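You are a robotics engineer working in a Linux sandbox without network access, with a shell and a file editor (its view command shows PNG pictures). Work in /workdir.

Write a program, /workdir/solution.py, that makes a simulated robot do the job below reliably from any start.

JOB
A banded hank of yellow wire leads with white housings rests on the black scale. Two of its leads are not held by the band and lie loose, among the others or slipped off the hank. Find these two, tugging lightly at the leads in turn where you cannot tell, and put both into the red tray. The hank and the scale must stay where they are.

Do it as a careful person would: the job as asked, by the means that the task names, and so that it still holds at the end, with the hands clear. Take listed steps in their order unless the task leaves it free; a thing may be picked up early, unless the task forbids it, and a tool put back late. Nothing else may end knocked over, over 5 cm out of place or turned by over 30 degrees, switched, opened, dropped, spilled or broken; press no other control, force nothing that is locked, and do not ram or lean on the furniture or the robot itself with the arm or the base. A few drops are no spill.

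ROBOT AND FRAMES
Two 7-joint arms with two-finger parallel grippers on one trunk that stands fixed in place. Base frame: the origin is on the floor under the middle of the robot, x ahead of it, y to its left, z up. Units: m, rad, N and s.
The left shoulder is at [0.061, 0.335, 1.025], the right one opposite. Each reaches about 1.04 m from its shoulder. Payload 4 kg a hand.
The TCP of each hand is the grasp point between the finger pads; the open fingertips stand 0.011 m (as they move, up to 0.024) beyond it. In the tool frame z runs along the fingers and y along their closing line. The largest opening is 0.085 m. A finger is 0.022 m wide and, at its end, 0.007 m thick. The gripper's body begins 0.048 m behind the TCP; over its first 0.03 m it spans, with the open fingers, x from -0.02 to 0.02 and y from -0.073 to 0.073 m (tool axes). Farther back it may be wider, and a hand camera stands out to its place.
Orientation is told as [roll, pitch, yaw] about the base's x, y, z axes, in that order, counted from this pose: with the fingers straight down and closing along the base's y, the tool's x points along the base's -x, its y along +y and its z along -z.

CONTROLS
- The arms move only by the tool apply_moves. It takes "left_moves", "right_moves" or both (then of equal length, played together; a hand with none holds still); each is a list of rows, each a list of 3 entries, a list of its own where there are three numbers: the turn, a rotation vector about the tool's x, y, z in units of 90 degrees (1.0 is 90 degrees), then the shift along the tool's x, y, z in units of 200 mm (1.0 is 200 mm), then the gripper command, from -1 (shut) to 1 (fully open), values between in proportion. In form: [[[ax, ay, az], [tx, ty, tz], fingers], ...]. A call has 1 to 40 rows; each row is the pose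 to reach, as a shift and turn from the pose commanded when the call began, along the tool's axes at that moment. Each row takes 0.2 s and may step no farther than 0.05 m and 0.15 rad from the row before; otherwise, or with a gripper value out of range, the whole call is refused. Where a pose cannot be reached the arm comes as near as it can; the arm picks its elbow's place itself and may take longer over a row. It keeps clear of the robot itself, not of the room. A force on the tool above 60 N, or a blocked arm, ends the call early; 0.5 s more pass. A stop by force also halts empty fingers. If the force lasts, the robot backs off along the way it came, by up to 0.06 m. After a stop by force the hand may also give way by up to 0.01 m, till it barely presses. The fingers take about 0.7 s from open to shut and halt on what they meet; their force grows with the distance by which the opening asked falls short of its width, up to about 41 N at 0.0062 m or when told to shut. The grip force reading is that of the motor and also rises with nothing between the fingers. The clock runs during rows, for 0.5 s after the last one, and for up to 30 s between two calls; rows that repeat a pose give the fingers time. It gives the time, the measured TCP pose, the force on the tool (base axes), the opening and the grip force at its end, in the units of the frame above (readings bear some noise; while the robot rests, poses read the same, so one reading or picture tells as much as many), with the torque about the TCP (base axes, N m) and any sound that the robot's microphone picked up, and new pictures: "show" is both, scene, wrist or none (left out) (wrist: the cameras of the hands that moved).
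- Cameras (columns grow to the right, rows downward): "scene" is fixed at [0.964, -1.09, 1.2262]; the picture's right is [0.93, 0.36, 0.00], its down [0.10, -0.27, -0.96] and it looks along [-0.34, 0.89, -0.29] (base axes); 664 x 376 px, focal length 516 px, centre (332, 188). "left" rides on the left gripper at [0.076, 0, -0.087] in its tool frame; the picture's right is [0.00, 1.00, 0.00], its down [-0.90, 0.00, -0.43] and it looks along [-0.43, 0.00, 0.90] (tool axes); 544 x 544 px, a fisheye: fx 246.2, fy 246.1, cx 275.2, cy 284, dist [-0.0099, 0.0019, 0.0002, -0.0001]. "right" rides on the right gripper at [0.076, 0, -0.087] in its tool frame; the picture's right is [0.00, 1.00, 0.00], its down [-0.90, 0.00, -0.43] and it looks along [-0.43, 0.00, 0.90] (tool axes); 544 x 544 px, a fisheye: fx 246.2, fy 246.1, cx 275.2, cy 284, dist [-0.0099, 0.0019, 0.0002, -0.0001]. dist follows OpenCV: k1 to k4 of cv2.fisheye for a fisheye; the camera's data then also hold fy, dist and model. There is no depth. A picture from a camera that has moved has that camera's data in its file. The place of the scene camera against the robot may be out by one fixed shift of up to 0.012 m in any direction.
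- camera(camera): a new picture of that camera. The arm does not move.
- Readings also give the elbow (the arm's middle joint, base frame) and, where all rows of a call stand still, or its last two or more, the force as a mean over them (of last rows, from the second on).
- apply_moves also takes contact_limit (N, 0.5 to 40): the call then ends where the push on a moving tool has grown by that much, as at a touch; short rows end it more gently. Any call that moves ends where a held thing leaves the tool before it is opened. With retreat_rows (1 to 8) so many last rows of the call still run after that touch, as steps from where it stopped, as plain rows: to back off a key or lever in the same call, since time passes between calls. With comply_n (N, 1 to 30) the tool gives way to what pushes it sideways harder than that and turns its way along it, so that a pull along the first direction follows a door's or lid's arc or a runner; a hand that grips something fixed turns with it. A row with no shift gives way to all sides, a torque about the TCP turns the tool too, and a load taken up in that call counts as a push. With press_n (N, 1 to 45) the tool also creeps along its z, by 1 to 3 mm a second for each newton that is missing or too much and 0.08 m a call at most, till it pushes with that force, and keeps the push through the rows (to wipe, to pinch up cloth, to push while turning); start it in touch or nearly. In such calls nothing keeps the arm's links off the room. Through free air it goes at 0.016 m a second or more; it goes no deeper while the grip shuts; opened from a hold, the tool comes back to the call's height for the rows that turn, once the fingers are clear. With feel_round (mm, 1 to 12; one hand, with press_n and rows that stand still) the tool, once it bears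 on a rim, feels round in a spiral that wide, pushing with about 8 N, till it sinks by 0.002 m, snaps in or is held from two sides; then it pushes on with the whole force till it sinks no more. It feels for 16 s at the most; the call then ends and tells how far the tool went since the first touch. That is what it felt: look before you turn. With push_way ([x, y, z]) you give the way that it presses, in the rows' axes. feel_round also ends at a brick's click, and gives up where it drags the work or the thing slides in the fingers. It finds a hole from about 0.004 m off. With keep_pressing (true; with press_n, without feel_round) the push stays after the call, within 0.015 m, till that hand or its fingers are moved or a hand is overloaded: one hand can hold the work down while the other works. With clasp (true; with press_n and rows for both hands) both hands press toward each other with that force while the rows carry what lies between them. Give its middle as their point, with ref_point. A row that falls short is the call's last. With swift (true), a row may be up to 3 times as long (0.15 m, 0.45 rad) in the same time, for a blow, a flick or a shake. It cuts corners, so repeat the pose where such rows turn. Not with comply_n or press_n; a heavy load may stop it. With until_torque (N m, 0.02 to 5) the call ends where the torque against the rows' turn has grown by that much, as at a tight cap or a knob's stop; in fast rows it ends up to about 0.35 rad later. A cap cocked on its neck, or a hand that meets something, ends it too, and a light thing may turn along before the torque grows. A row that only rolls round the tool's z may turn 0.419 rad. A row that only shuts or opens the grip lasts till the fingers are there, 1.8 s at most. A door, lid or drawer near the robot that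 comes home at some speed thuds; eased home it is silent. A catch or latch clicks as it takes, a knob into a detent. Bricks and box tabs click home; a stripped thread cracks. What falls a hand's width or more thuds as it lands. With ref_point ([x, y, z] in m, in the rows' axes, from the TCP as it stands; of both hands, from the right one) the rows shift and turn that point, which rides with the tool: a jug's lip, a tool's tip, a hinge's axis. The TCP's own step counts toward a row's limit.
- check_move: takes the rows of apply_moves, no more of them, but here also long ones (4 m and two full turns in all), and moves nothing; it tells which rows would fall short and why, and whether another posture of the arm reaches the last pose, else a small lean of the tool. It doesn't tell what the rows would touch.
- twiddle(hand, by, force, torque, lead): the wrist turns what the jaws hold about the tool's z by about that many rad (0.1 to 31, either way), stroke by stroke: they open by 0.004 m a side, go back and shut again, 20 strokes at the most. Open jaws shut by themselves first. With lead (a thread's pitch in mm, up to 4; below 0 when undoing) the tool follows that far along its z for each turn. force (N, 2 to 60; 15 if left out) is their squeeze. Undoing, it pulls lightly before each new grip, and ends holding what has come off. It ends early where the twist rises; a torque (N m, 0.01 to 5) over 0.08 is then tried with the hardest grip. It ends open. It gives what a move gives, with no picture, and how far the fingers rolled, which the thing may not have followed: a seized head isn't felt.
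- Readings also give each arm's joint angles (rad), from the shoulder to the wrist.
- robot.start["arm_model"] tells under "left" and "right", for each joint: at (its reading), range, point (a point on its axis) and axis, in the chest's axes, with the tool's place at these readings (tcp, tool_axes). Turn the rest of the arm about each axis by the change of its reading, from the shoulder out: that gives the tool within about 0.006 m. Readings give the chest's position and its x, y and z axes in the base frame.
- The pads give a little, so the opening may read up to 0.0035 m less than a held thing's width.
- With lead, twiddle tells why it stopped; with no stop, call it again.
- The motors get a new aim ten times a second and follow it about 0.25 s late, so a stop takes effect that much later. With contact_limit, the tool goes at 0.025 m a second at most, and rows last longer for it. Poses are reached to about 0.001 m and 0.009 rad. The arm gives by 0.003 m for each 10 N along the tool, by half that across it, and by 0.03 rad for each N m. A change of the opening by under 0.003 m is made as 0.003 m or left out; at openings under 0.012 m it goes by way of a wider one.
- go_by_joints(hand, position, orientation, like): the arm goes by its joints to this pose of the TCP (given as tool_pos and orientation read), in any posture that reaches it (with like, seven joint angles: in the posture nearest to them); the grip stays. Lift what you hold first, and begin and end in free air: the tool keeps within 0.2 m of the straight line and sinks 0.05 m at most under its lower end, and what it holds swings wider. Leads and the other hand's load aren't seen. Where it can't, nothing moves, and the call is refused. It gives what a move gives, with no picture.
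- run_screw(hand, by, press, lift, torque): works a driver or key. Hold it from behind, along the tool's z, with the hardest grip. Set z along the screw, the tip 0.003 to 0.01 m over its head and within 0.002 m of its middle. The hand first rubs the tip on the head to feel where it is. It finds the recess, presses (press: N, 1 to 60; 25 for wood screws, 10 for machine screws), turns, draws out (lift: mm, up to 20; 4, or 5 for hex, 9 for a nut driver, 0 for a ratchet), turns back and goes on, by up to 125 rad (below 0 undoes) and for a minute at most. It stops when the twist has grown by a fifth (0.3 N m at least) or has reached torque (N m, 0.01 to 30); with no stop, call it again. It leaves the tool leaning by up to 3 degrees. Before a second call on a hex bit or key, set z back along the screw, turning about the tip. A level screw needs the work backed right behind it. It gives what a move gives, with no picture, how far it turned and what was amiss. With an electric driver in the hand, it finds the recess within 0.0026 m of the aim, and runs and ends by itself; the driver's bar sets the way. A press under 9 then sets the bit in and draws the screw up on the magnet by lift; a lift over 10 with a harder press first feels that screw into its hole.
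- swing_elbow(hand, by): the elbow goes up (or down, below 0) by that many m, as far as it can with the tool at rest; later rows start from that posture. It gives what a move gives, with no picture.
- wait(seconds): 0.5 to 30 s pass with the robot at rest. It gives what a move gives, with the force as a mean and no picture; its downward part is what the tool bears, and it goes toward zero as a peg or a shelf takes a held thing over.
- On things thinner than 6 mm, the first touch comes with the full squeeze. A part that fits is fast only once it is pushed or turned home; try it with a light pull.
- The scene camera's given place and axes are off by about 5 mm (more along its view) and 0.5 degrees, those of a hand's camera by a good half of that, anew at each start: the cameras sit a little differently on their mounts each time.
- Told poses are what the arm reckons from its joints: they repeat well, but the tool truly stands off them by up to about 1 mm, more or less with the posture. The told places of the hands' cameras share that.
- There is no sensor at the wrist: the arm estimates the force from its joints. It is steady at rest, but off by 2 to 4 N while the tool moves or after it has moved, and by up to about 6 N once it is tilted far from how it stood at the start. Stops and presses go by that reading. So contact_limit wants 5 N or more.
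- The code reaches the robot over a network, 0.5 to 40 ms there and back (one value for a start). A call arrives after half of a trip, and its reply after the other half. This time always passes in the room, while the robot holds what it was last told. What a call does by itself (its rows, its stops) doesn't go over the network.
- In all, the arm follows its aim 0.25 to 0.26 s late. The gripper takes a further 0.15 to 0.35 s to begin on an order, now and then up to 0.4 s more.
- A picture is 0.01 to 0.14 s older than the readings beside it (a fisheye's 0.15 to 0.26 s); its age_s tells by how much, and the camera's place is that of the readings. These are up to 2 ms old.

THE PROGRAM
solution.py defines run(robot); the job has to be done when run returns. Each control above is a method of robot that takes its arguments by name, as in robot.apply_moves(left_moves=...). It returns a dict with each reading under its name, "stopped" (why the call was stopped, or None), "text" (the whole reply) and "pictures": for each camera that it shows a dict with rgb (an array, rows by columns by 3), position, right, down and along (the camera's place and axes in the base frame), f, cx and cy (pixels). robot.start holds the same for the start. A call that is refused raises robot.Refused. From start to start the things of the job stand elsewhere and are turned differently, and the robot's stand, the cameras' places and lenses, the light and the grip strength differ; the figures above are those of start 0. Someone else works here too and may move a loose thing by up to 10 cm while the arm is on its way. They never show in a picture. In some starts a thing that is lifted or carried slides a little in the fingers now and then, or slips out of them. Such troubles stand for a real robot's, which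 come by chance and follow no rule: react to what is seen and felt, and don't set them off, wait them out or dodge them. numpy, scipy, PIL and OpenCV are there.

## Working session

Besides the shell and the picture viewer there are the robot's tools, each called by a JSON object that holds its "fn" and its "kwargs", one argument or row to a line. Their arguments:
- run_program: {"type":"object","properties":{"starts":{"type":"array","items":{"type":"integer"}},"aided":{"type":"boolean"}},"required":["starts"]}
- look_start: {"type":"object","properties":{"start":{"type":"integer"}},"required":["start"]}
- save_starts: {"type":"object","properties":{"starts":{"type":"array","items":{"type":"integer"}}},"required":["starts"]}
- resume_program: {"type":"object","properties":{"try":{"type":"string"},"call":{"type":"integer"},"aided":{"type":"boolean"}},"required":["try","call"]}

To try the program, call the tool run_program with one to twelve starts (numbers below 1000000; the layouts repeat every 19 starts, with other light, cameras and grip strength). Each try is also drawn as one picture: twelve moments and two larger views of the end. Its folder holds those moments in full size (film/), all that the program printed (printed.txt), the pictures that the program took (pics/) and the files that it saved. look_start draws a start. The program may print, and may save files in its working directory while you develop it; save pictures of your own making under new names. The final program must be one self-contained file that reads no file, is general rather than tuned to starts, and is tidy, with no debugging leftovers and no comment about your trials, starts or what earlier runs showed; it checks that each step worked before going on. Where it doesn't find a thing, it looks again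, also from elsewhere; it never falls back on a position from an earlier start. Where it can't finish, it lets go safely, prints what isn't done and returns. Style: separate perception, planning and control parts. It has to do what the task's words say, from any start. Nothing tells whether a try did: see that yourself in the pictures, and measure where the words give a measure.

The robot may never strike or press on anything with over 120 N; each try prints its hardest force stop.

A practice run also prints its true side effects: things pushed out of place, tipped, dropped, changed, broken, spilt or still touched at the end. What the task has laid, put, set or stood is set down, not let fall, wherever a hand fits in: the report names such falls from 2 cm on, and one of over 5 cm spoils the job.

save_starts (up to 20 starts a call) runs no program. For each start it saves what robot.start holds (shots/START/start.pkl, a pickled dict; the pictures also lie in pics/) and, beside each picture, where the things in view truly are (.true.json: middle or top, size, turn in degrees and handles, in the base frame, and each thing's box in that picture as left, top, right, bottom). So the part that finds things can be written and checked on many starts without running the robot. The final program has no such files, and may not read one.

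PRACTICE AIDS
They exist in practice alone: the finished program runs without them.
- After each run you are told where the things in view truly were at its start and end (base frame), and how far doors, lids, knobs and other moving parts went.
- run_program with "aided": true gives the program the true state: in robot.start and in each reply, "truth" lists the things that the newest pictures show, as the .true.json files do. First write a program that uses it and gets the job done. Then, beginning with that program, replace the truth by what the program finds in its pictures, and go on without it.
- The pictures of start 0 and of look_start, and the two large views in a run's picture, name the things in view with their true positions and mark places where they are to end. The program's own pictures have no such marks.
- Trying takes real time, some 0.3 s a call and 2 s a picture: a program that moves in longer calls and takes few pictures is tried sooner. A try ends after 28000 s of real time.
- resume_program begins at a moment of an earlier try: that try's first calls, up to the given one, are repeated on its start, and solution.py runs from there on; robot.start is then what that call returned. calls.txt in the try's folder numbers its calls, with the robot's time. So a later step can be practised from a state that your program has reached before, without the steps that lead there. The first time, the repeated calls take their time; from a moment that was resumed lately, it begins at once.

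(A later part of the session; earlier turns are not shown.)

```bash
cd /workdir; ls runs/002_start0 runs/002_start0/pics; cat runs/002_start0/calls.txt | cut -c1-200; python3 -c "
from PIL import Image
import glob
f=sorted(glob.glob('runs/002_start0/pics/*right.png'))
W=Image.new('RGB',(4*544,3*544))
for i,n in enumerate(f[:12]): W.paste(Image.open(n),((i%4)*544,(i//4)*544))
W.save('pics/m.png')
"
```

```text
runs/002_start0:
calls.txt
film
film.png
pics
printed.txt
solution.py
views.pkl

runs/002_start0/pics:
000_left.json
000_left.png
000_right.json
000_right.png
000_scene.json
000_scene.png
002_right.json
002_right.png
004_right.json
004_right.png
007_right.json
007_right.png
009_right.json
009_right.png
011_right.json
011_right.png
013_right.json
013_right.png
016_right.json
016_right.png
018_right.json
018_right.png
020_right.json
020_right.png
023_right.json
023_right.png
025_right.json
025_right.png
1 2.9 s apply_moves
2 2.9 s camera
3 3.7 s apply_moves
4 3.7 s camera
5 5.5 s apply_moves
6 5.5 s camera
7 6.6 s apply_moves
8 6.6 s camera
9 7.8 s apply_moves
10 7.8 s camera
11 9.1 s apply_moves
12 9.1 s camera
13 10.6 s apply_moves
14 10.7 s camera
15 12.1 s apply_moves
16 12.2 s camera
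17 13.4 s apply_moves
18 13.4 s camera
19 15.8 s apply_moves
20 15.8 s camera
21 17.0 s apply_moves
22 17.0 s camera
```

View /workdir/pics/m.png

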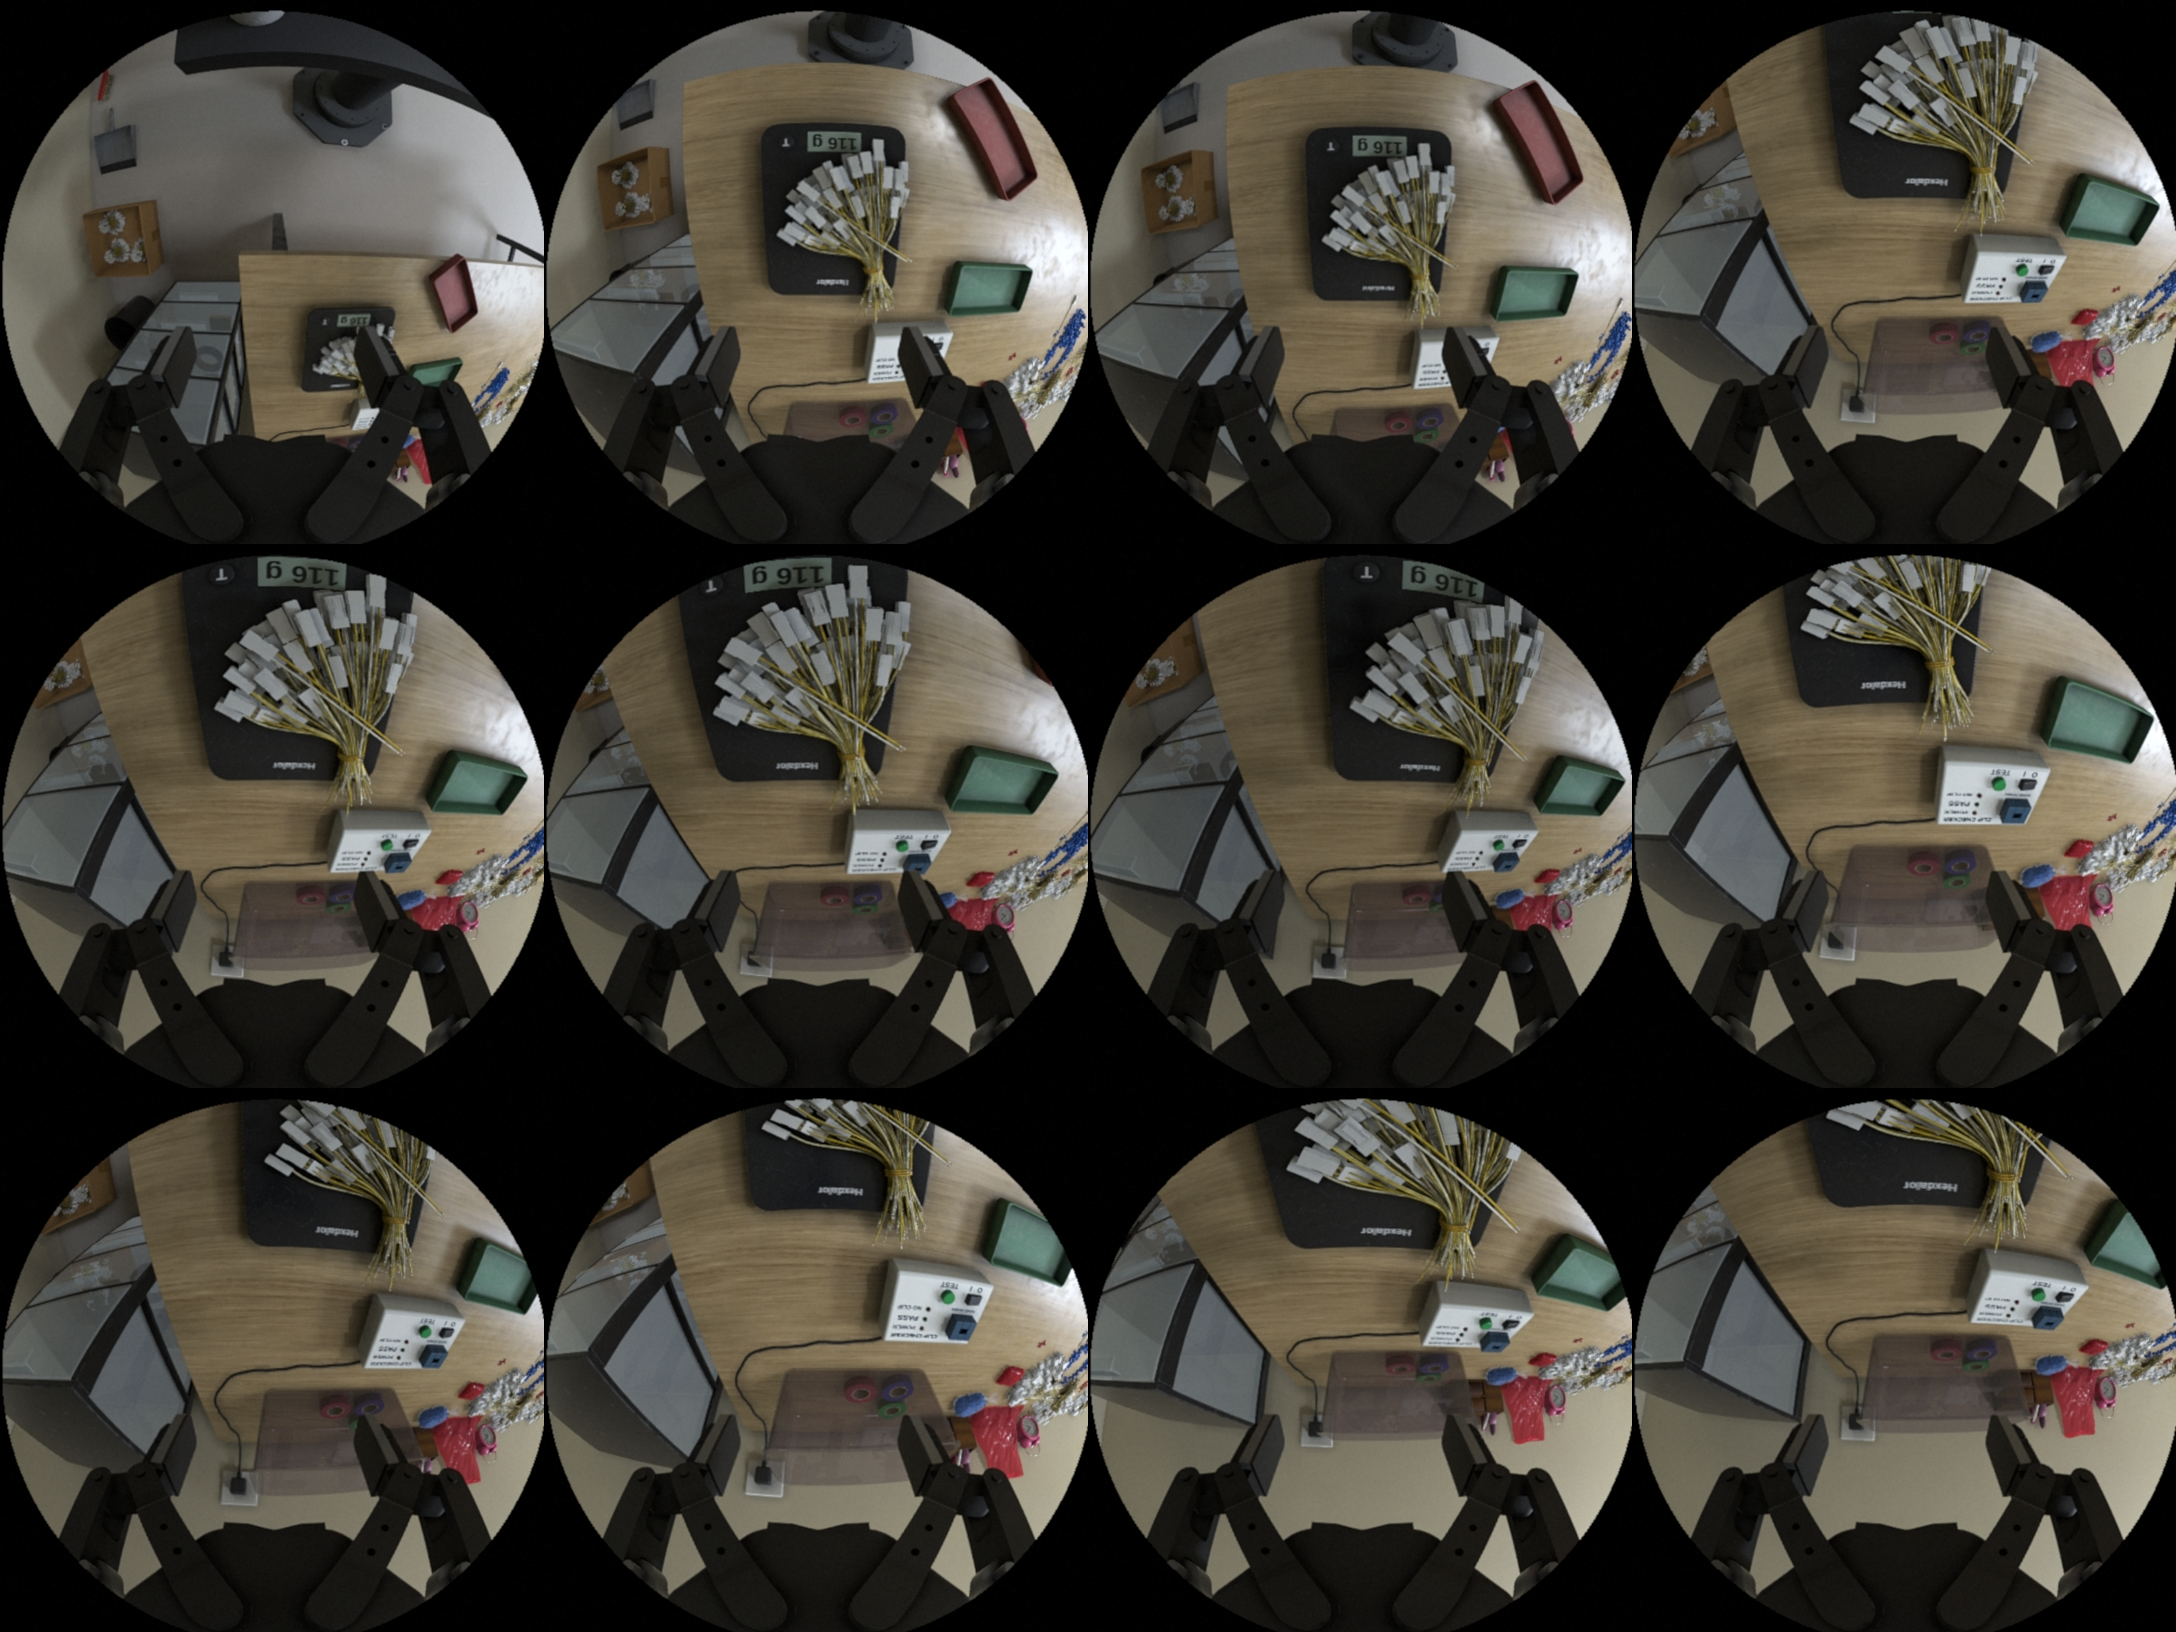

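```bash
cd /workdir; cat > dev/motion.py <<'E'
import numpy as np, pickle
from scipy.spatial.transform import Rotation as Rot
DOWN = np.diag([-1.0, 1.0, -1.0])
def frame(rpy): return Rot.from_euler('xyz', rpy).as_matrix() @ DOWN
class Arm:
    def __init__(s, robot, hand):
        s.robot, s.hand = robot, hand
        s.note(robot.start)
        s.g = float(np.clip(robot.start[hand+'_opening']/0.085*2-1,-1,1))
    def note(s,r):
        s.last=r
        s.p = np.array(r[s.hand+'_tool_pos']); s.R = frame(r[s.hand+'_orientation'])
    def go(s, p=None, R=None, g=None, step=0.04, turn=0.12, hold=0, **kw):
        p = s.p if p is None else np.array(p, float); R = s.R if R is None else R
        g = s.g if g is None else g
        rv = Rot.from_matrix(s.R.T @ R).as_rotvec(); d = s.R.T @ (p - s.p)
        n = max(1, int(np.ceil(max(np.linalg.norm(d)/step, np.linalg.norm(rv)/turn))))
        if n+hold > 40:
            s.go(s.p+(p-s.p)/2, s.R@Rot.from_rotvec(rv/2).as_matrix(), g, step, turn, **kw)
            return s.go(p,R,g,step,turn,hold,**kw)
        rows = [[list(rv*k/n/(np.pi/2)), list(d*k/n/0.2), g] for k in list(range(1, n+1))+[n]*hold]
        r = s.robot.apply_moves(**{s.hand+'_moves': rows}, **kw)
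        s.g=g; s.note(r)
        if r['stopped']: print('stopped', r['stopped'])
        return r
CAM=np.array([0.076,0,-0.087])
E
cat dev/motion.py > solution.py; cat >> solution.py <<'E'
def run(robot):
    T={t['name']:t for t in robot.start['truth']}
    c=np.array(T['parts scale']['centre']); c[2]=0
    a=Arm(robot,'right')
    out=[]
    def shot(cam,rpy):
        R=frame(rpy); p=c+cam-R@CAM
        r=a.go(p,R,hold=1)
        print(p.round(3),r['right_tool_pos'],r['right_orientation'],r['right_joint angles'],r['time'])
        q=robot.camera(camera='right')
        out.append((q['pictures']['right'],q.get('truth')))
    shot([-0.1,0,1.0],[0,-0.2,0])
    for x in (-0.11,-0.07,-0.03,0.01):
        for y in ((-0.04,0,0.04,0.08) if x in(-0.11,-0.03) else (0.08,0.04,0,-0.04)):
            shot([x,y,0.885],[0,-0.35,0])
    pickle.dump(out,open('views.pkl','wb'))
    print(a.last['text'])
E
```

```text
(no output)
```

{"fn": "run_program", "kwargs": {
  "starts": [0],
  "aided": true
}}

```text
start 0: the program ran to its end; ended at 20 s after 34 calls; force stops 0; side effects: none; picture: runs/003_start0/film.png
truly, at the start (base frame, m): flexible wire lead middle [0.672, -0.189, 0.792], turned -38.0 degrees; rework tray middle [0.572, 0.069, 0.763], turned -142.0 degrees; flexible wire lead middle [0.624, -0.114, 0.788], turned -87.0 degrees; banded lead hank middle [0.735, -0.15, 0.787], turned -90.0 degrees; parts scale middle [0.7, -0.16, 0.759], turned -90.0 degrees; parts scale tare button middle [0.614, -0.215, 0.769], slid to -0.0 (shut 0.0, open 0.002); pass tray middle [0.803, 0.103, 0.763], turned -90.0 degrees; checker power switch middle [0.888, 0.003, 0.791], turned to -12.0 degrees (shut -12.0, open 12.0)
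truly, at the end (base frame, m): flexible wire lead middle [0.672, -0.189, 0.792], turned -38.0 degrees; rework tray middle [0.572, 0.069, 0.763], turned -142.0 degrees; flexible wire lead middle [0.624, -0.114, 0.788], turned -87.0 degrees; banded lead hank middle [0.735, -0.15, 0.787], turned -90.0 degrees; parts scale middle [0.7, -0.16, 0.759], turned -90.0 degrees; checker test key middle [0.888, -0.035, 0.794], slid to -0.0 (shut 0.0, open 0.003); clip checker middle [0.915, -0.035, 0.778], turned -90.0 degrees; parts scale tare button middle [0.614, -0.215, 0.769], slid to -0.0 (shut 0.0, open 0.002); checker power switch middle [0.888, 0.003, 0.791], turned to -12.0 degrees (shut -12.0, open 12.0); checker cord middle [1.102, -0.255, 0.76]; pass tray middle [0.803, 0.103, 0.763], turned -90.0 degrees; insulating tape roll middle [1.105, -0.107, 0.763], turned -90.0 degrees; smoky storage box middle [1.135, -0.115, 0.825], turned -90.0 degrees; insulating tape roll middle [1.1, -0.04, 0.763], turned -90.0 degrees; insulating tape roll middle [1.165, -0.035, 0.763], turned -90.0 degrees
truly, parts that move: parts scale tare button slides from 0 (shut) to 2 (open) mm: -0 at the start, -0 to -0 on the way, -0 at the end; checker power switch turns from -12 (shut) to 12 (open) degrees: -12 at the start, -12 to -12 on the way, -12 at the end; checker test key slides from 0 (shut) to 3 (open) mm: -0 at the start, -0 to -0 on the way, -0 at the end
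7, -0.002] [-0.086, 1.087, -1.012, 1.339, 1.269, 1.045, 2.0] 5.7
[ 0.691 -0.08   0.829] [0.6907, -0.0799, 0.8292] [-0.002, -0.347, -0.002] [0.0, 1.112, -1.018, 1.271, 1.274, 1.089, 1.974] 6.9
[ 0.731 -0.08   0.829] [0.7319, -0.0807, 0.8293] [0.0, -0.351, 0.007] [0.028, 1.166, -1.012, 1.1, 1.25, 1.114, 2.112] 8.0
[ 0.731 -0.12   0.829] [0.731, -0.1194, 0.83] [0.0, -0.353, -0.004] [-0.059, 1.148, -1.031, 1.176, 1.264, 1.091, 2.114] 9.1
[ 0.731 -0.16   0.829] [0.7307, -0.1597, 0.8288] [0.0, -0.353, -0.002] [-0.145, 1.129, -1.03, 1.239, 1.258, 1.052, 2.142] 10.2
[ 0.731 -0.2    0.829] [0.7313, -0.2003, 0.829] [0.003, -0.342, 0.004] [-0.232, 1.127, -1.054, 1.271, 1.253, 1.044, 2.204] 11.4
[ 0.771 -0.2    0.829] [0.7715, -0.2004, 0.8291] [-0.002, -0.353, -0.003] [-0.178, 1.18, -1.04, 1.093, 1.232, 1.079, 2.307] 12.3
[ 0.771 -0.16   0.829] [0.7712, -0.16, 0.8294] [0.0, -0.353, -0.003] [-0.096, 1.187, -1.023, 1.045, 1.223, 1.094, 2.278] 13.5
[ 0.771 -0.12   0.829] [0.7712, -0.12, 0.8302] [0.0, -0.347, 0.003] [-0.014, 1.21, -1.03, 0.97, 1.229, 1.134, 2.267] 14.6
[ 0.771 -0.08   0.829] [0.7711, -0.08, 0.8289] [0.0, -0.347, 0.003] [0.079, 1.23, -1.011, 0.887, 1.216, 1.161, 2.258] 15.7
[ 0.811 -0.08   0.829] [0.8109, -0.0795, 0.8291] [-0.001, -0.349, -0.003] [0.154, 1.304, -1.009, 0.616, 1.187, 1.218, 2.423] 16.9
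[ 0.811 -0.12   0.829] [0.8118, -0.1207, 0.8296] [0.002, -0.352, 0.005] [0.051, 1.283, -1.04, 0.73, 1.213, 1.187, 2.423] 18.0
[ 0.811 -0.16   0.829] [0.8106, -0.1596, 0.8297] [0.002, -0.352, -0.005] [-0.033, 1.257, -1.033, 0.815, 1.203, 1.152, 2.423] 19.1
[ 0.811 -0.2    0.829] [0.8117, -0.2, 0.8289] [0.002, -0.352, -0.003] [-0.117, 1.251, -1.059, 0.869, 1.218, 1.138, 2.449] 20.3
time: 20.3
left_tool_pos: [0.531, 0.1161, 1.0251]
left_orientation: [0.0, 0.0, 0.0]
left_ft_force: [0.8, 1.2, -0.5]
left_wrist_torque: [-0.16, 0.13, 0.07]
left_opening: 0.0853
left_gripper_force: 0.0
left_joint angles: [0.143, 0.571, -0.511, 1.218, 0.271, 1.419, 2.513]
left_elbow: [0.283, 0.3041, 1.3809]
right_tool_pos: [0.8117, -0.2, 0.8289]
right_orientation: [0.002, -0.352, -0.003]
right_ft_force: [-0.5, 0.7, 1.5]
right_wrist_torque: [-0.27, -0.02, 0.06]
right_opening: 0.0853
right_gripper_force: 0.0
right_joint angles: [-0.117, 1.251, -1.059, 0.869, 1.218, 1.138, 2.449]
right_elbow: [0.4541, -0.3851, 1.162]
right joints allow a turn about the tool's z of: [6.283, -0.524]
chest position: [-0.0, 0.0001, 1.0247]
chest axes: [[1.0, -0.0001, 0.0], [0.0001, 1.0, 0.0], [0.0, 0.0, 1.0]]
```

```bash
cd /workdir; cat > dev/cam.py <<'E'
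import numpy as np, cv2
def project(v, P):
    d=np.asarray(P,float)-v['position']
    x,y,z=d@v['right'],d@v['down'],d@v['along']
    if v.get('model')=='fisheye':
        r=np.hypot(x,y)+1e-12; t=np.arctan2(r,z); k=v['dist']; t2=t*t
        s=t*(1+t2*(k[0]+t2*(k[1]+t2*(k[2]+t2*k[3]))))/r
        return np.stack([v['cx']+v['f']*x*s, v['cy']+v['fy']*y*s],-1)
    return np.stack([v['cx']+v['f']*x/z, v['cy']+v['f']*y/z],-1)
def ortho(v, x0,x1,y0,y1,z,res, interp=cv2.INTER_CUBIC):
    X,Y=np.meshgrid(np.arange(x0,x1,res),np.arange(y0,y1,res),indexing='ij')
    uv=project(v,np.stack([X,Y,np.full_like(X,z)],-1)).astype(np.float32)
    return cv2.remap(v['rgb'],uv[...,0],uv[...,1],interp)
E
python3 -c "
import sys; sys.path.insert(0,'dev')
from cam import *
import pickle
from PIL import Image
V=pickle.load(open('runs/003_start0/views.pkl','rb'))
W=Image.new('RGB',(2000,1750))
for k,i in enumerate([6,5,11,12]):
    im=ortho(V[i][0],0.595,0.86,-0.27,-0.02,0.792,0.00025)
    im=np.clip(im*1.4,0,255).astype(np.uint8)
    W.paste(Image.fromarray(im[:875]),((k%2)*1000,(k//2)*875))
W.save('pics/m.png')
Image.open('runs/003_start0/pics/'+sorted(__import__('os').listdir('runs/003_start0/pics'))[19]).resize((1632,1632),Image.BICUBIC).save('pics/m2.png')
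"
```

```text
(no output)
```

View /workdir/pics/m.png

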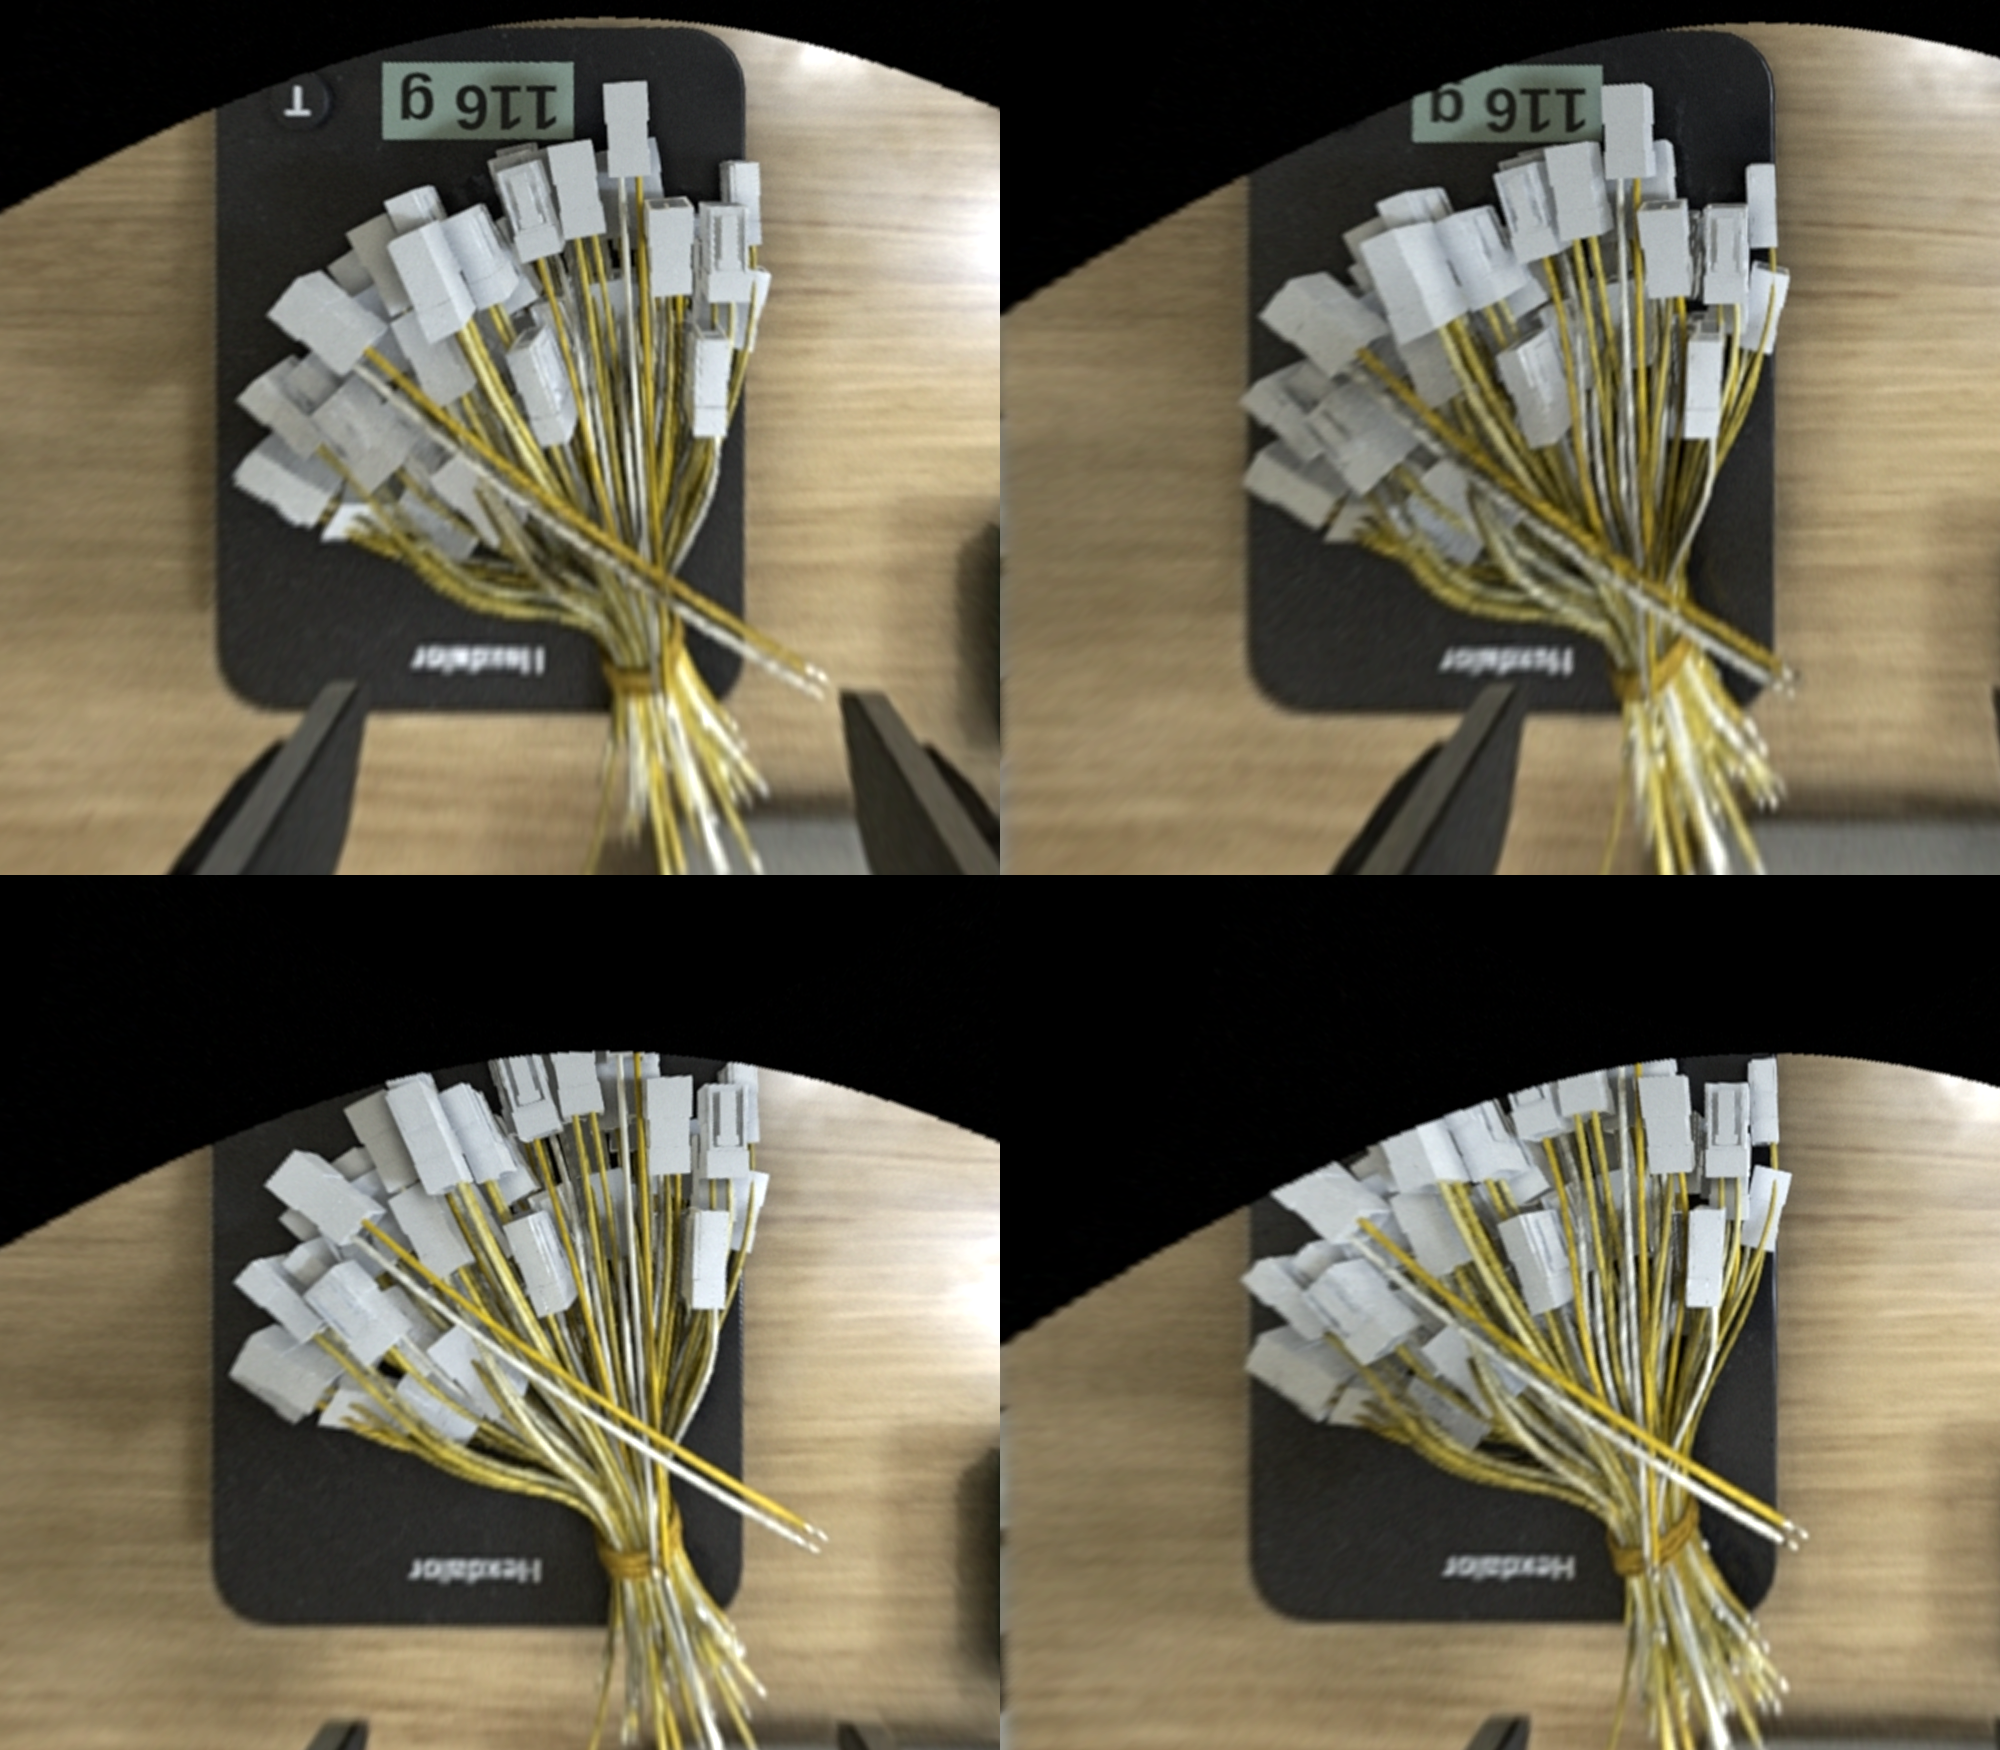

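```bash
cd /workdir; cat >> dev/motion.py <<'E'
def lean_frame(yaw, lean):
    return Rot.from_euler('z',yaw).as_matrix()@Rot.from_euler('y',-lean).as_matrix()@DOWN
def grip(w): return w/0.085*2-1
def leads(r): return [t for t in r['truth'] if t['name'].startswith('flex')]
def show(r,tag):
    print(tag,r['time'],r['right_tool_pos'],r['right_orientation'],'F',r['right_ft_force'],'open',r['right_opening'],r['right_gripper_force'],r['stopped'])
    for t in r.get('truth') or []:
        if t['name'].startswith(('flex','banded','rework')): print('     ',t['name'][:6],t['centre'],t['yaw'],t['tilt'])
E
cat dev/motion.py > solution.py; cat >> solution.py <<'E'
def run(robot):
    T={t['name']:t for t in robot.start['truth']}
    a=Arm(robot,'right'); b=Arm(robot,'left')
    L=sorted(leads(robot.start),key=lambda t:-t['centre'][2])
    tray=T['rework tray']
    c=np.array(T['parts scale']['centre'])
    for i,l in enumerate(L):
        b.go([c[0]-0.04,c[1]+0.22,0.87],lean_frame(-1.45,0.7))
        h=np.array(l['centre']); yaw=np.radians(l['yaw']+90)
        R=lean_frame(yaw,0.2); z=R[:,2]; u=np.array([np.cos(yaw),np.sin(yaw),0])
        tip=h+[0,0,-0.001]-0.003*u
        p=tip-0.024*z
        show(a.go(p+[0,0,0.05],R,grip(0.022),hold=2,show='both'),'above')
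        show(a.go(p,R,contact_limit=6,show='both'),'down'); robot.camera(camera='left')
        show(a.go(p,R,-1,hold=3,show='both'),'shut'); robot.camera(camera='left')
        show(a.go(p-0.01*u+[0,0,0.003],R,step=0.004,show='both'),'tug'); robot.camera(camera='left')
        show(a.go(p-0.01*u+[0,0,0.04],R,step=0.01,show='both'),'lift'); robot.camera(camera='left')
        show(a.go(p-0.01*u+[0,0,0.08],R,step=0.01,show='both'),'lift'); robot.camera(camera='left')
        b.go([0.55,0.36,0.9],lean_frame(-1.45,0.7))
        ty=np.radians(tray['yaw']+180)+(0.3 if i==0 else -0.3)
        u=np.array([np.cos(ty),np.sin(ty),0]); R=lean_frame(ty,0.2); z=R[:,2]
        tip=np.array(tray['centre'])-0.07*u; tip[2]=0.760
        p=tip-0.024*z
        show(a.go(p+[0,0,0.1],R,step=0.02,show='both'),'over'); robot.camera(camera='left')
        show(a.go(p+[0,0,0.03],R,step=0.02,show='both'),'low'); robot.camera(camera='left')
        show(a.go(p,R,contact_limit=6,show='both'),'down'); robot.camera(camera='left')
        show(a.go(a.p,R,grip(0.02),hold=2,show='both'),'open')
        show(a.go(p+[0,0,0.1],R,step=0.02,show='both'),'up'); robot.camera(camera='left')
        a.go([c[0]-0.05,c[1]-0.05,0.9],lean_frame(0.3,0.2))
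E
```

```text
(no output)
```

{"fn": "run_program", "kwargs": {
  "starts": [0],
  "aided": true
}}

```text
start 0: the program ran to its end; ended at 45 s after 46 calls; force stops 0; side effects: none; picture: runs/004_start0/film.png
truly, at the start (base frame, m): flexible wire lead middle [0.672, -0.189, 0.792], turned -38.0 degrees; rework tray middle [0.572, 0.069, 0.763], turned -142.0 degrees; flexible wire lead middle [0.624, -0.114, 0.788], turned -87.0 degrees; banded lead hank middle [0.735, -0.15, 0.787], turned -90.0 degrees; parts scale middle [0.7, -0.16, 0.759], turned -90.0 degrees; parts scale tare button middle [0.614, -0.215, 0.769], slid to -0.0 (shut 0.0, open 0.002); pass tray middle [0.803, 0.103, 0.763], turned -90.0 degrees; checker power switch middle [0.888, 0.003, 0.791], turned to -12.0 degrees (shut -12.0, open 12.0)
truly, at the end (base frame, m): flexible wire lead middle [0.655, -0.184, 0.791], turned -42.0 degrees; rework tray middle [0.644, 0.132, 0.763], turned -141.0 degrees; flexible wire lead middle [0.609, -0.103, 0.786], turned -91.0 degrees; banded lead hank middle [0.725, -0.139, 0.787], turned -89.0 degrees; parts scale middle [0.7, -0.16, 0.759], turned -90.0 degrees; parts scale tare button middle [0.614, -0.215, 0.769], slid to -0.0 (shut 0.0, open 0.002); pass tray middle [0.803, 0.103, 0.763], turned -90.0 degrees; checker power switch middle [0.888, 0.003, 0.791], turned to -12.0 degrees (shut -12.0, open 12.0); checker test key middle [0.888, -0.035, 0.794], slid to -0.0 (shut 0.0, open 0.003); clip checker middle [0.915, -0.035, 0.778], turned -90.0 degrees; terminal lock middle [0.982, 0.252, 0.751], turned 60.0 degrees; flexible wire lead middle [0.841, 0.436, 0.754], turned 80.0 degrees
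truly, parts that move: parts scale tare button slides from 0 (shut) to 2 (open) mm: -0 at the start, -0 to -0 on the way, -0 at the end; checker power switch turns from -12 (shut) to 12 (open) degrees: -12 at the start, -12 to -12 on the way, -12 at the end; checker test key slides from 0 (shut) to 3 (open) mm: -0 at the start, -0 to -0 on the way, -0 at the end
 [0.726, -0.138, 0.788] -89.0 1
      flexib [0.841, 0.436, 0.754] 80.0 90
stopped stopped in row 3 (right hand): the held thing left the tool; the commanded pose is now the measured one
lift 31.4 [0.605, -0.1154, 0.833] [-0.002, -0.192, 0.058] F [0.0, 0.9, 1.0] open 0.0 32.7 stopped in row 3 (right hand): the held thing left the tool; the commanded pose is now the measured one
      flexib [0.655, -0.184, 0.791] -42.0 87
      rework [0.644, 0.132, 0.763] -141.0 0
      flexib [0.609, -0.103, 0.786] -91.0 78
      banded [0.725, -0.139, 0.787] -89.0 0
      flexib [0.841, 0.436, 0.754] 80.0 90
lift 33.2 [0.6058, -0.1149, 0.8907] [0.001, -0.201, 0.054] F [-0.2, 2.3, 0.4] open 0.0 32.3 None
      flexib [0.655, -0.184, 0.791] -42.0 87
      rework [0.644, 0.132, 0.763] -141.0 0
      flexib [0.609, -0.103, 0.786] -91.0 78
      banded [0.725, -0.139, 0.787] -89.0 0
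      flexib [0.841, 0.436, 0.754] 80.0 90
over 36.4 [0.503, 0.0429, 0.8841] [-0.007, -0.202, 0.358] F [0.1, 0.3, 1.3] open 0.0 32.0 None
      flexib [0.655, -0.184, 0.791] -42.0 87
      rework [0.644, 0.132, 0.763] -141.0 0
      flexib [0.609, -0.103, 0.786] -91.0 78
      banded [0.725, -0.139, 0.787] -89.0 0
      flexib [0.841, 0.436, 0.754] 80.0 90
low 37.8 [0.5016, 0.0422, 0.8128] [0.004, -0.195, 0.367] F [-0.9, 1.0, 1.5] open 0.0 32.3 None
      flexib [0.655, -0.184, 0.791] -42.0 87
      rework [0.644, 0.132, 0.763] -141.0 0
      flexib [0.609, -0.103, 0.786] -91.0 78
      banded [0.725, -0.139, 0.787] -89.0 0
      flexib [0.841, 0.436, 0.754] 80.0 90
down 39.5 [0.5022, 0.0428, 0.7834] [0.005, -0.201, 0.365] F [0.2, 0.6, 1.4] open 0.0 32.6 None
      flexib [0.655, -0.184, 0.791] -42.0 87
      rework [0.644, 0.132, 0.763] -141.0 0
      flexib [0.609, -0.103, 0.786] -91.0 78
      banded [0.725, -0.139, 0.787] -89.0 0
      flexib [0.841, 0.436, 0.754] 80.0 90
open 40.7 [0.5022, 0.0429, 0.7835] [-0.002, -0.203, 0.358] F [1.7, 1.1, 1.7] open 0.02 0.0 None
      flexib [0.655, -0.184, 0.791] -42.0 87
      rework [0.644, 0.132, 0.763] -141.0 0
      flexib [0.609, -0.103, 0.786] -91.0 78
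      banded [0.725, -0.139, 0.787] -89.0 0
      flexib [0.841, 0.436, 0.754] 80.0 90
up 42.4 [0.5019, 0.0425, 0.8836] [-0.002, -0.202, 0.368] F [0.1, 0.1, 0.7] open 0.02 0.0 None
      flexib [0.655, -0.184, 0.791] -42.0 87
      rework [0.644, 0.132, 0.763] -141.0 0
      flexib [0.609, -0.103, 0.786] -91.0 78
      banded [0.725, -0.139, 0.787] -89.0 0
      flexib [0.841, 0.436, 0.754] 80.0 90
```

```bash
cd /workdir; grep -v "0.841, 0.436" runs/004_start0/printed.txt | head -120; ls runs/004_start0/pics | grep png | tr '\n' ' '
```

```text
above 6.3 [0.6582, -0.201, 0.8699] [0.009, -0.195, 0.857] F [-0.3, -0.2, -0.3] open 0.0216 0.1 None
      flexib [0.672, -0.189, 0.792] -38.0 87
      rework [0.572, 0.069, 0.763] -142.0 0
      flexib [0.624, -0.114, 0.788] -87.0 88
      banded [0.735, -0.15, 0.787] -90.0 0
down 7.1 [0.6588, -0.2011, 0.8644] [0.009, -0.194, 0.859] F [-0.6, 0.1, 0.1] open 0.0216 0.0 None
      flexib [0.672, -0.189, 0.792] -38.0 87
      rework [0.572, 0.069, 0.763] -142.0 0
      flexib [0.624, -0.114, 0.788] -87.0 88
      banded [0.735, -0.15, 0.787] -90.0 0
shut 8.3 [0.6593, -0.2023, 0.8586] [0.009, -0.194, 0.859] F [-0.3, 0.1, 0.8] open 0.0 33.0 None
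      flexib [0.672, -0.189, 0.792] -38.0 87
      rework [0.572, 0.069, 0.763] -142.0 0
      flexib [0.624, -0.114, 0.788] -87.0 88
      banded [0.735, -0.15, 0.787] -90.0 0
tug 9.5 [0.6602, -0.2031, 0.8506] [0.009, -0.194, 0.859] F [0.6, -0.3, -0.6] open 0.0 33.2 None
      flexib [0.672, -0.189, 0.792] -38.0 87
      rework [0.572, 0.069, 0.763] -142.0 0
      flexib [0.624, -0.114, 0.788] -87.0 88
      banded [0.735, -0.15, 0.787] -90.0 0
lift 10.3 [0.6602, -0.2032, 0.851] [0.009, -0.194, 0.859] F [0.5, -0.3, -0.5] open 0.0 33.2 None
      flexib [0.672, -0.189, 0.792] -38.0 87
      rework [0.572, 0.069, 0.763] -142.0 0
      flexib [0.624, -0.114, 0.788] -87.0 88
      banded [0.735, -0.15, 0.787] -90.0 0
lift 11.0 [0.6592, -0.2043, 0.8543] [0.009, -0.194, 0.859] F [1.1, 0.1, 0.4] open 0.0 33.3 None
      flexib [0.672, -0.189, 0.792] -38.0 87
      rework [0.572, 0.069, 0.763] -142.0 0
      flexib [0.624, -0.114, 0.788] -87.0 88
      banded [0.735, -0.15, 0.787] -90.0 0
over 14.9 [0.5292, 0.0079, 0.882] [-0.007, -0.194, 0.964] F [0.8, -0.4, 0.3] open 0.0 33.1 None
      flexib [0.672, -0.189, 0.792] -38.0 87
      rework [0.572, 0.069, 0.763] -142.0 0
      flexib [0.624, -0.114, 0.788] -87.0 88
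      banded [0.735, -0.15, 0.787] -90.0 0
low 16.4 [0.5294, 0.0076, 0.813] [0.0, -0.206, 0.962] F [0.0, -0.2, 0.7] open 0.0 32.4 None
      flexib [0.672, -0.189, 0.792] -38.0 87
      rework [0.62, 0.111, 0.763] -141.0 0
      flexib [0.624, -0.114, 0.788] -87.0 88
      banded [0.735, -0.15, 0.787] -90.0 0
down 18.1 [0.5296, 0.0078, 0.7836] [0.005, -0.197, 0.962] F [-0.7, -1.2, 1.2] open 0.0 32.4 None
      flexib [0.672, -0.189, 0.792] -38.0 87
      rework [0.644, 0.132, 0.763] -141.0 0
      flexib [0.624, -0.114, 0.788] -87.0 88
      banded [0.735, -0.15, 0.787] -90.0 0
open 19.3 [0.5295, 0.0077, 0.7837] [0.0, -0.204, 0.963] F [0.6, 0.7, 1.8] open 0.02 0.1 None
      flexib [0.672, -0.189, 0.792] -38.0 87
      rework [0.644, 0.132, 0.763] -141.0 0
      flexib [0.624, -0.114, 0.788] -87.0 88
      banded [0.735, -0.15, 0.787] -90.0 0
up 20.8 [0.5285, 0.0082, 0.8835] [0.0, -0.204, 0.963] F [-0.3, 0.2, -0.2] open 0.02 0.1 None
      flexib [0.672, -0.189, 0.792] -38.0 87
      rework [0.644, 0.132, 0.763] -141.0 0
      flexib [0.624, -0.114, 0.788] -87.0 88
      banded [0.735, -0.15, 0.787] -90.0 0
above 25.0 [0.6167, -0.114, 0.8608] [0.002, -0.201, 0.058] F [-0.1, 1.0, 0.6] open 0.0228 0.1 None
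      flexib [0.672, -0.189, 0.792] -38.0 87
      rework [0.644, 0.132, 0.763] -141.0 0
      flexib [0.624, -0.114, 0.788] -87.0 88
      banded [0.735, -0.15, 0.787] -90.0 0
stopped stopped in row 2 (right hand): the force on the tool changed by as much as was asked; the commanded pose now lies on the row's line, as far along as the tool got
down 27.9 [0.6162, -0.1136, 0.8145] [0.0, -0.202, 0.051] F [0.5, -0.4, 2.5] open 0.0228 0.1 stopped in row 2 (right hand): the force on the tool changed by as much as was asked; the commanded pose now lies on the row's line, as far along as the tool got
      flexib [0.672, -0.188, 0.792] -40.0 87
      rework [0.644, 0.132, 0.763] -141.0 0
      flexib [0.624, -0.114, 0.788] -87.0 88
      banded [0.736, -0.149, 0.787] -90.0 0
shut 29.2 [0.6171, -0.1143, 0.8139] [0.002, -0.208, 0.05] F [0.7, 0.1, 5.9] open 0.0 31.2 None
      flexib [0.667, -0.183, 0.792] -42.0 86
      rework [0.644, 0.132, 0.763] -141.0 0
      flexib [0.621, -0.102, 0.785] -91.0 78
      banded [0.737, -0.138, 0.788] -89.0 1
tug 30.4 [0.6069, -0.1147, 0.8141] [-0.002, -0.199, 0.051] F [2.7, -0.7, 7.7] open 0.0 30.8 None
      flexib [0.657, -0.183, 0.792] -42.0 86
      rework [0.644, 0.132, 0.763] -141.0 0
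      flexib [0.61, -0.103, 0.785] -91.0 77
      banded [0.726, -0.138, 0.788] -89.0 1
stopped stopped in row 3 (right hand): the held thing left the tool; the commanded pose is now the measured one
lift 31.4 [0.605, -0.1154, 0.833] [-0.002, -0.192, 0.058] F [0.0, 0.9, 1.0] open 0.0 32.7 stopped in row 3 (right hand): the held thing left the tool; the commanded pose is now the measured one
      flexib [0.655, -0.184, 0.791] -42.0 87
      rework [0.644, 0.132, 0.763] -141.0 0
      flexib [0.609, -0.103, 0.786] -91.0 78
      banded [0.725, -0.139, 0.787] -89.0 0
lift 33.2 [0.6058, -0.1149, 0.8907] [0.001, -0.201, 0.054] F [-0.2, 2.3, 0.4] open 0.0 32.3 None
      flexib [0.655, -0.184, 0.791] -42.0 87
      rework [0.644, 0.132, 0.763] -141.0 0
      flexib [0.609, -0.103, 0.786] -91.0 78
      banded [0.725, -0.139, 0.787] -89.0 0
over 36.4 [0.503, 0.0429, 0.8841] [-0.007, -0.202, 0.358] F [0.1, 0.3, 1.3] open 0.0 32.0 None
      flexib [0.655, -0.184, 0.791] -42.0 87
      rework [0.644, 0.132, 0.763] -141.0 0
      flexib [0.609, -0.103, 0.786] -91.0 78
      banded [0.725, -0.139, 0.787] -89.0 0
low 37.8 [0.5016, 0.0422, 0.8128] [0.004, -0.195, 0.367] F [-0.9, 1.0, 1.5] open 0.0 32.3 None
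      flexib [0.655, -0.184, 0.791] -42.0 87
      rework [0.644, 0.132, 0.763] -141.0 0
      flexib [0.609, -0.103, 0.786] -91.0 78
      banded [0.725, -0.139, 0.787] -89.0 0
down 39.5 [0.5022, 0.0428, 0.7834] [0.005, -0.201, 0.365] F [0.2, 0.6, 1.4] open 0.0 32.6 None
      flexib [0.655, -0.184, 0.791] -42.0 87
      rework [0.644, 0.132, 0.763] -141.0 0
      flexib [0.609, -0.103, 0.786] -91.0 78
      banded [0.725, -0.139, 0.787] -89.0 0
open 40.7 [0.5022, 0.0429, 0.7835] [-0.002, -0.203, 0.358] F [1.7, 1.1, 1.7] open 0.02 0.0 None
      flexib [0.655, -0.184, 0.791] -42.0 87
      rework [0.644, 0.132, 0.763] -141.0 0
      flexib [0.609, -0.103, 0.786] -91.0 78
      banded [0.725, -0.139, 0.787] -89.0 0
up 42.4 [0.5019, 0.0425, 0.8836] [-0.002, -0.202, 0.368] F [0.1, 0.1, 0.7] open 0.02 0.0 None
      flexib [0.655, -0.184, 0.791] -42.0 87
      rework [0.644, 0.132, 0.763] -141.0 0
      flexib [0.609, -0.103, 0.786] -91.0 78
      banded [0.725, -0.139, 0.787] -89.0 0
000_left.png 000_right.png 000_scene.png 002_right.png 002_scene.png 003_right.png 003_scene.png 004_left.png 005_right.png 005_scene.png 006_left.png 007_right.png 007_scene.png 008_left.png 009_right.png 009_scene.png 010_left.png 011_right.png 011_scene.png 012_left.png 014_right.png 014_scene.png 015_left.png 016_right.png 016_scene.png 017_left.png 018_right.png 018_scene.png 019_left.png 020_right.png 020_scene.png 021_right.png 021_scene.png 022_left.png 025_right.png 025_scene.png 026_right.png 026_scene.png 027_left.png 028_right.png 028_scene.png 029_left.png 030_right.png 030_scene.png 031_left.png 032_right.png 032_scene.png 033_left.png 034_right.png 034_scene.png 035_left.png 037_right.png 037_scene.png 038_left.png 039_right.png 039_scene.png 040_left.png 041_right.png 041_scene.png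 042_left.png 043_right.png 043_scene.png 044_right.png 044_scene.png 045_left.png 
```

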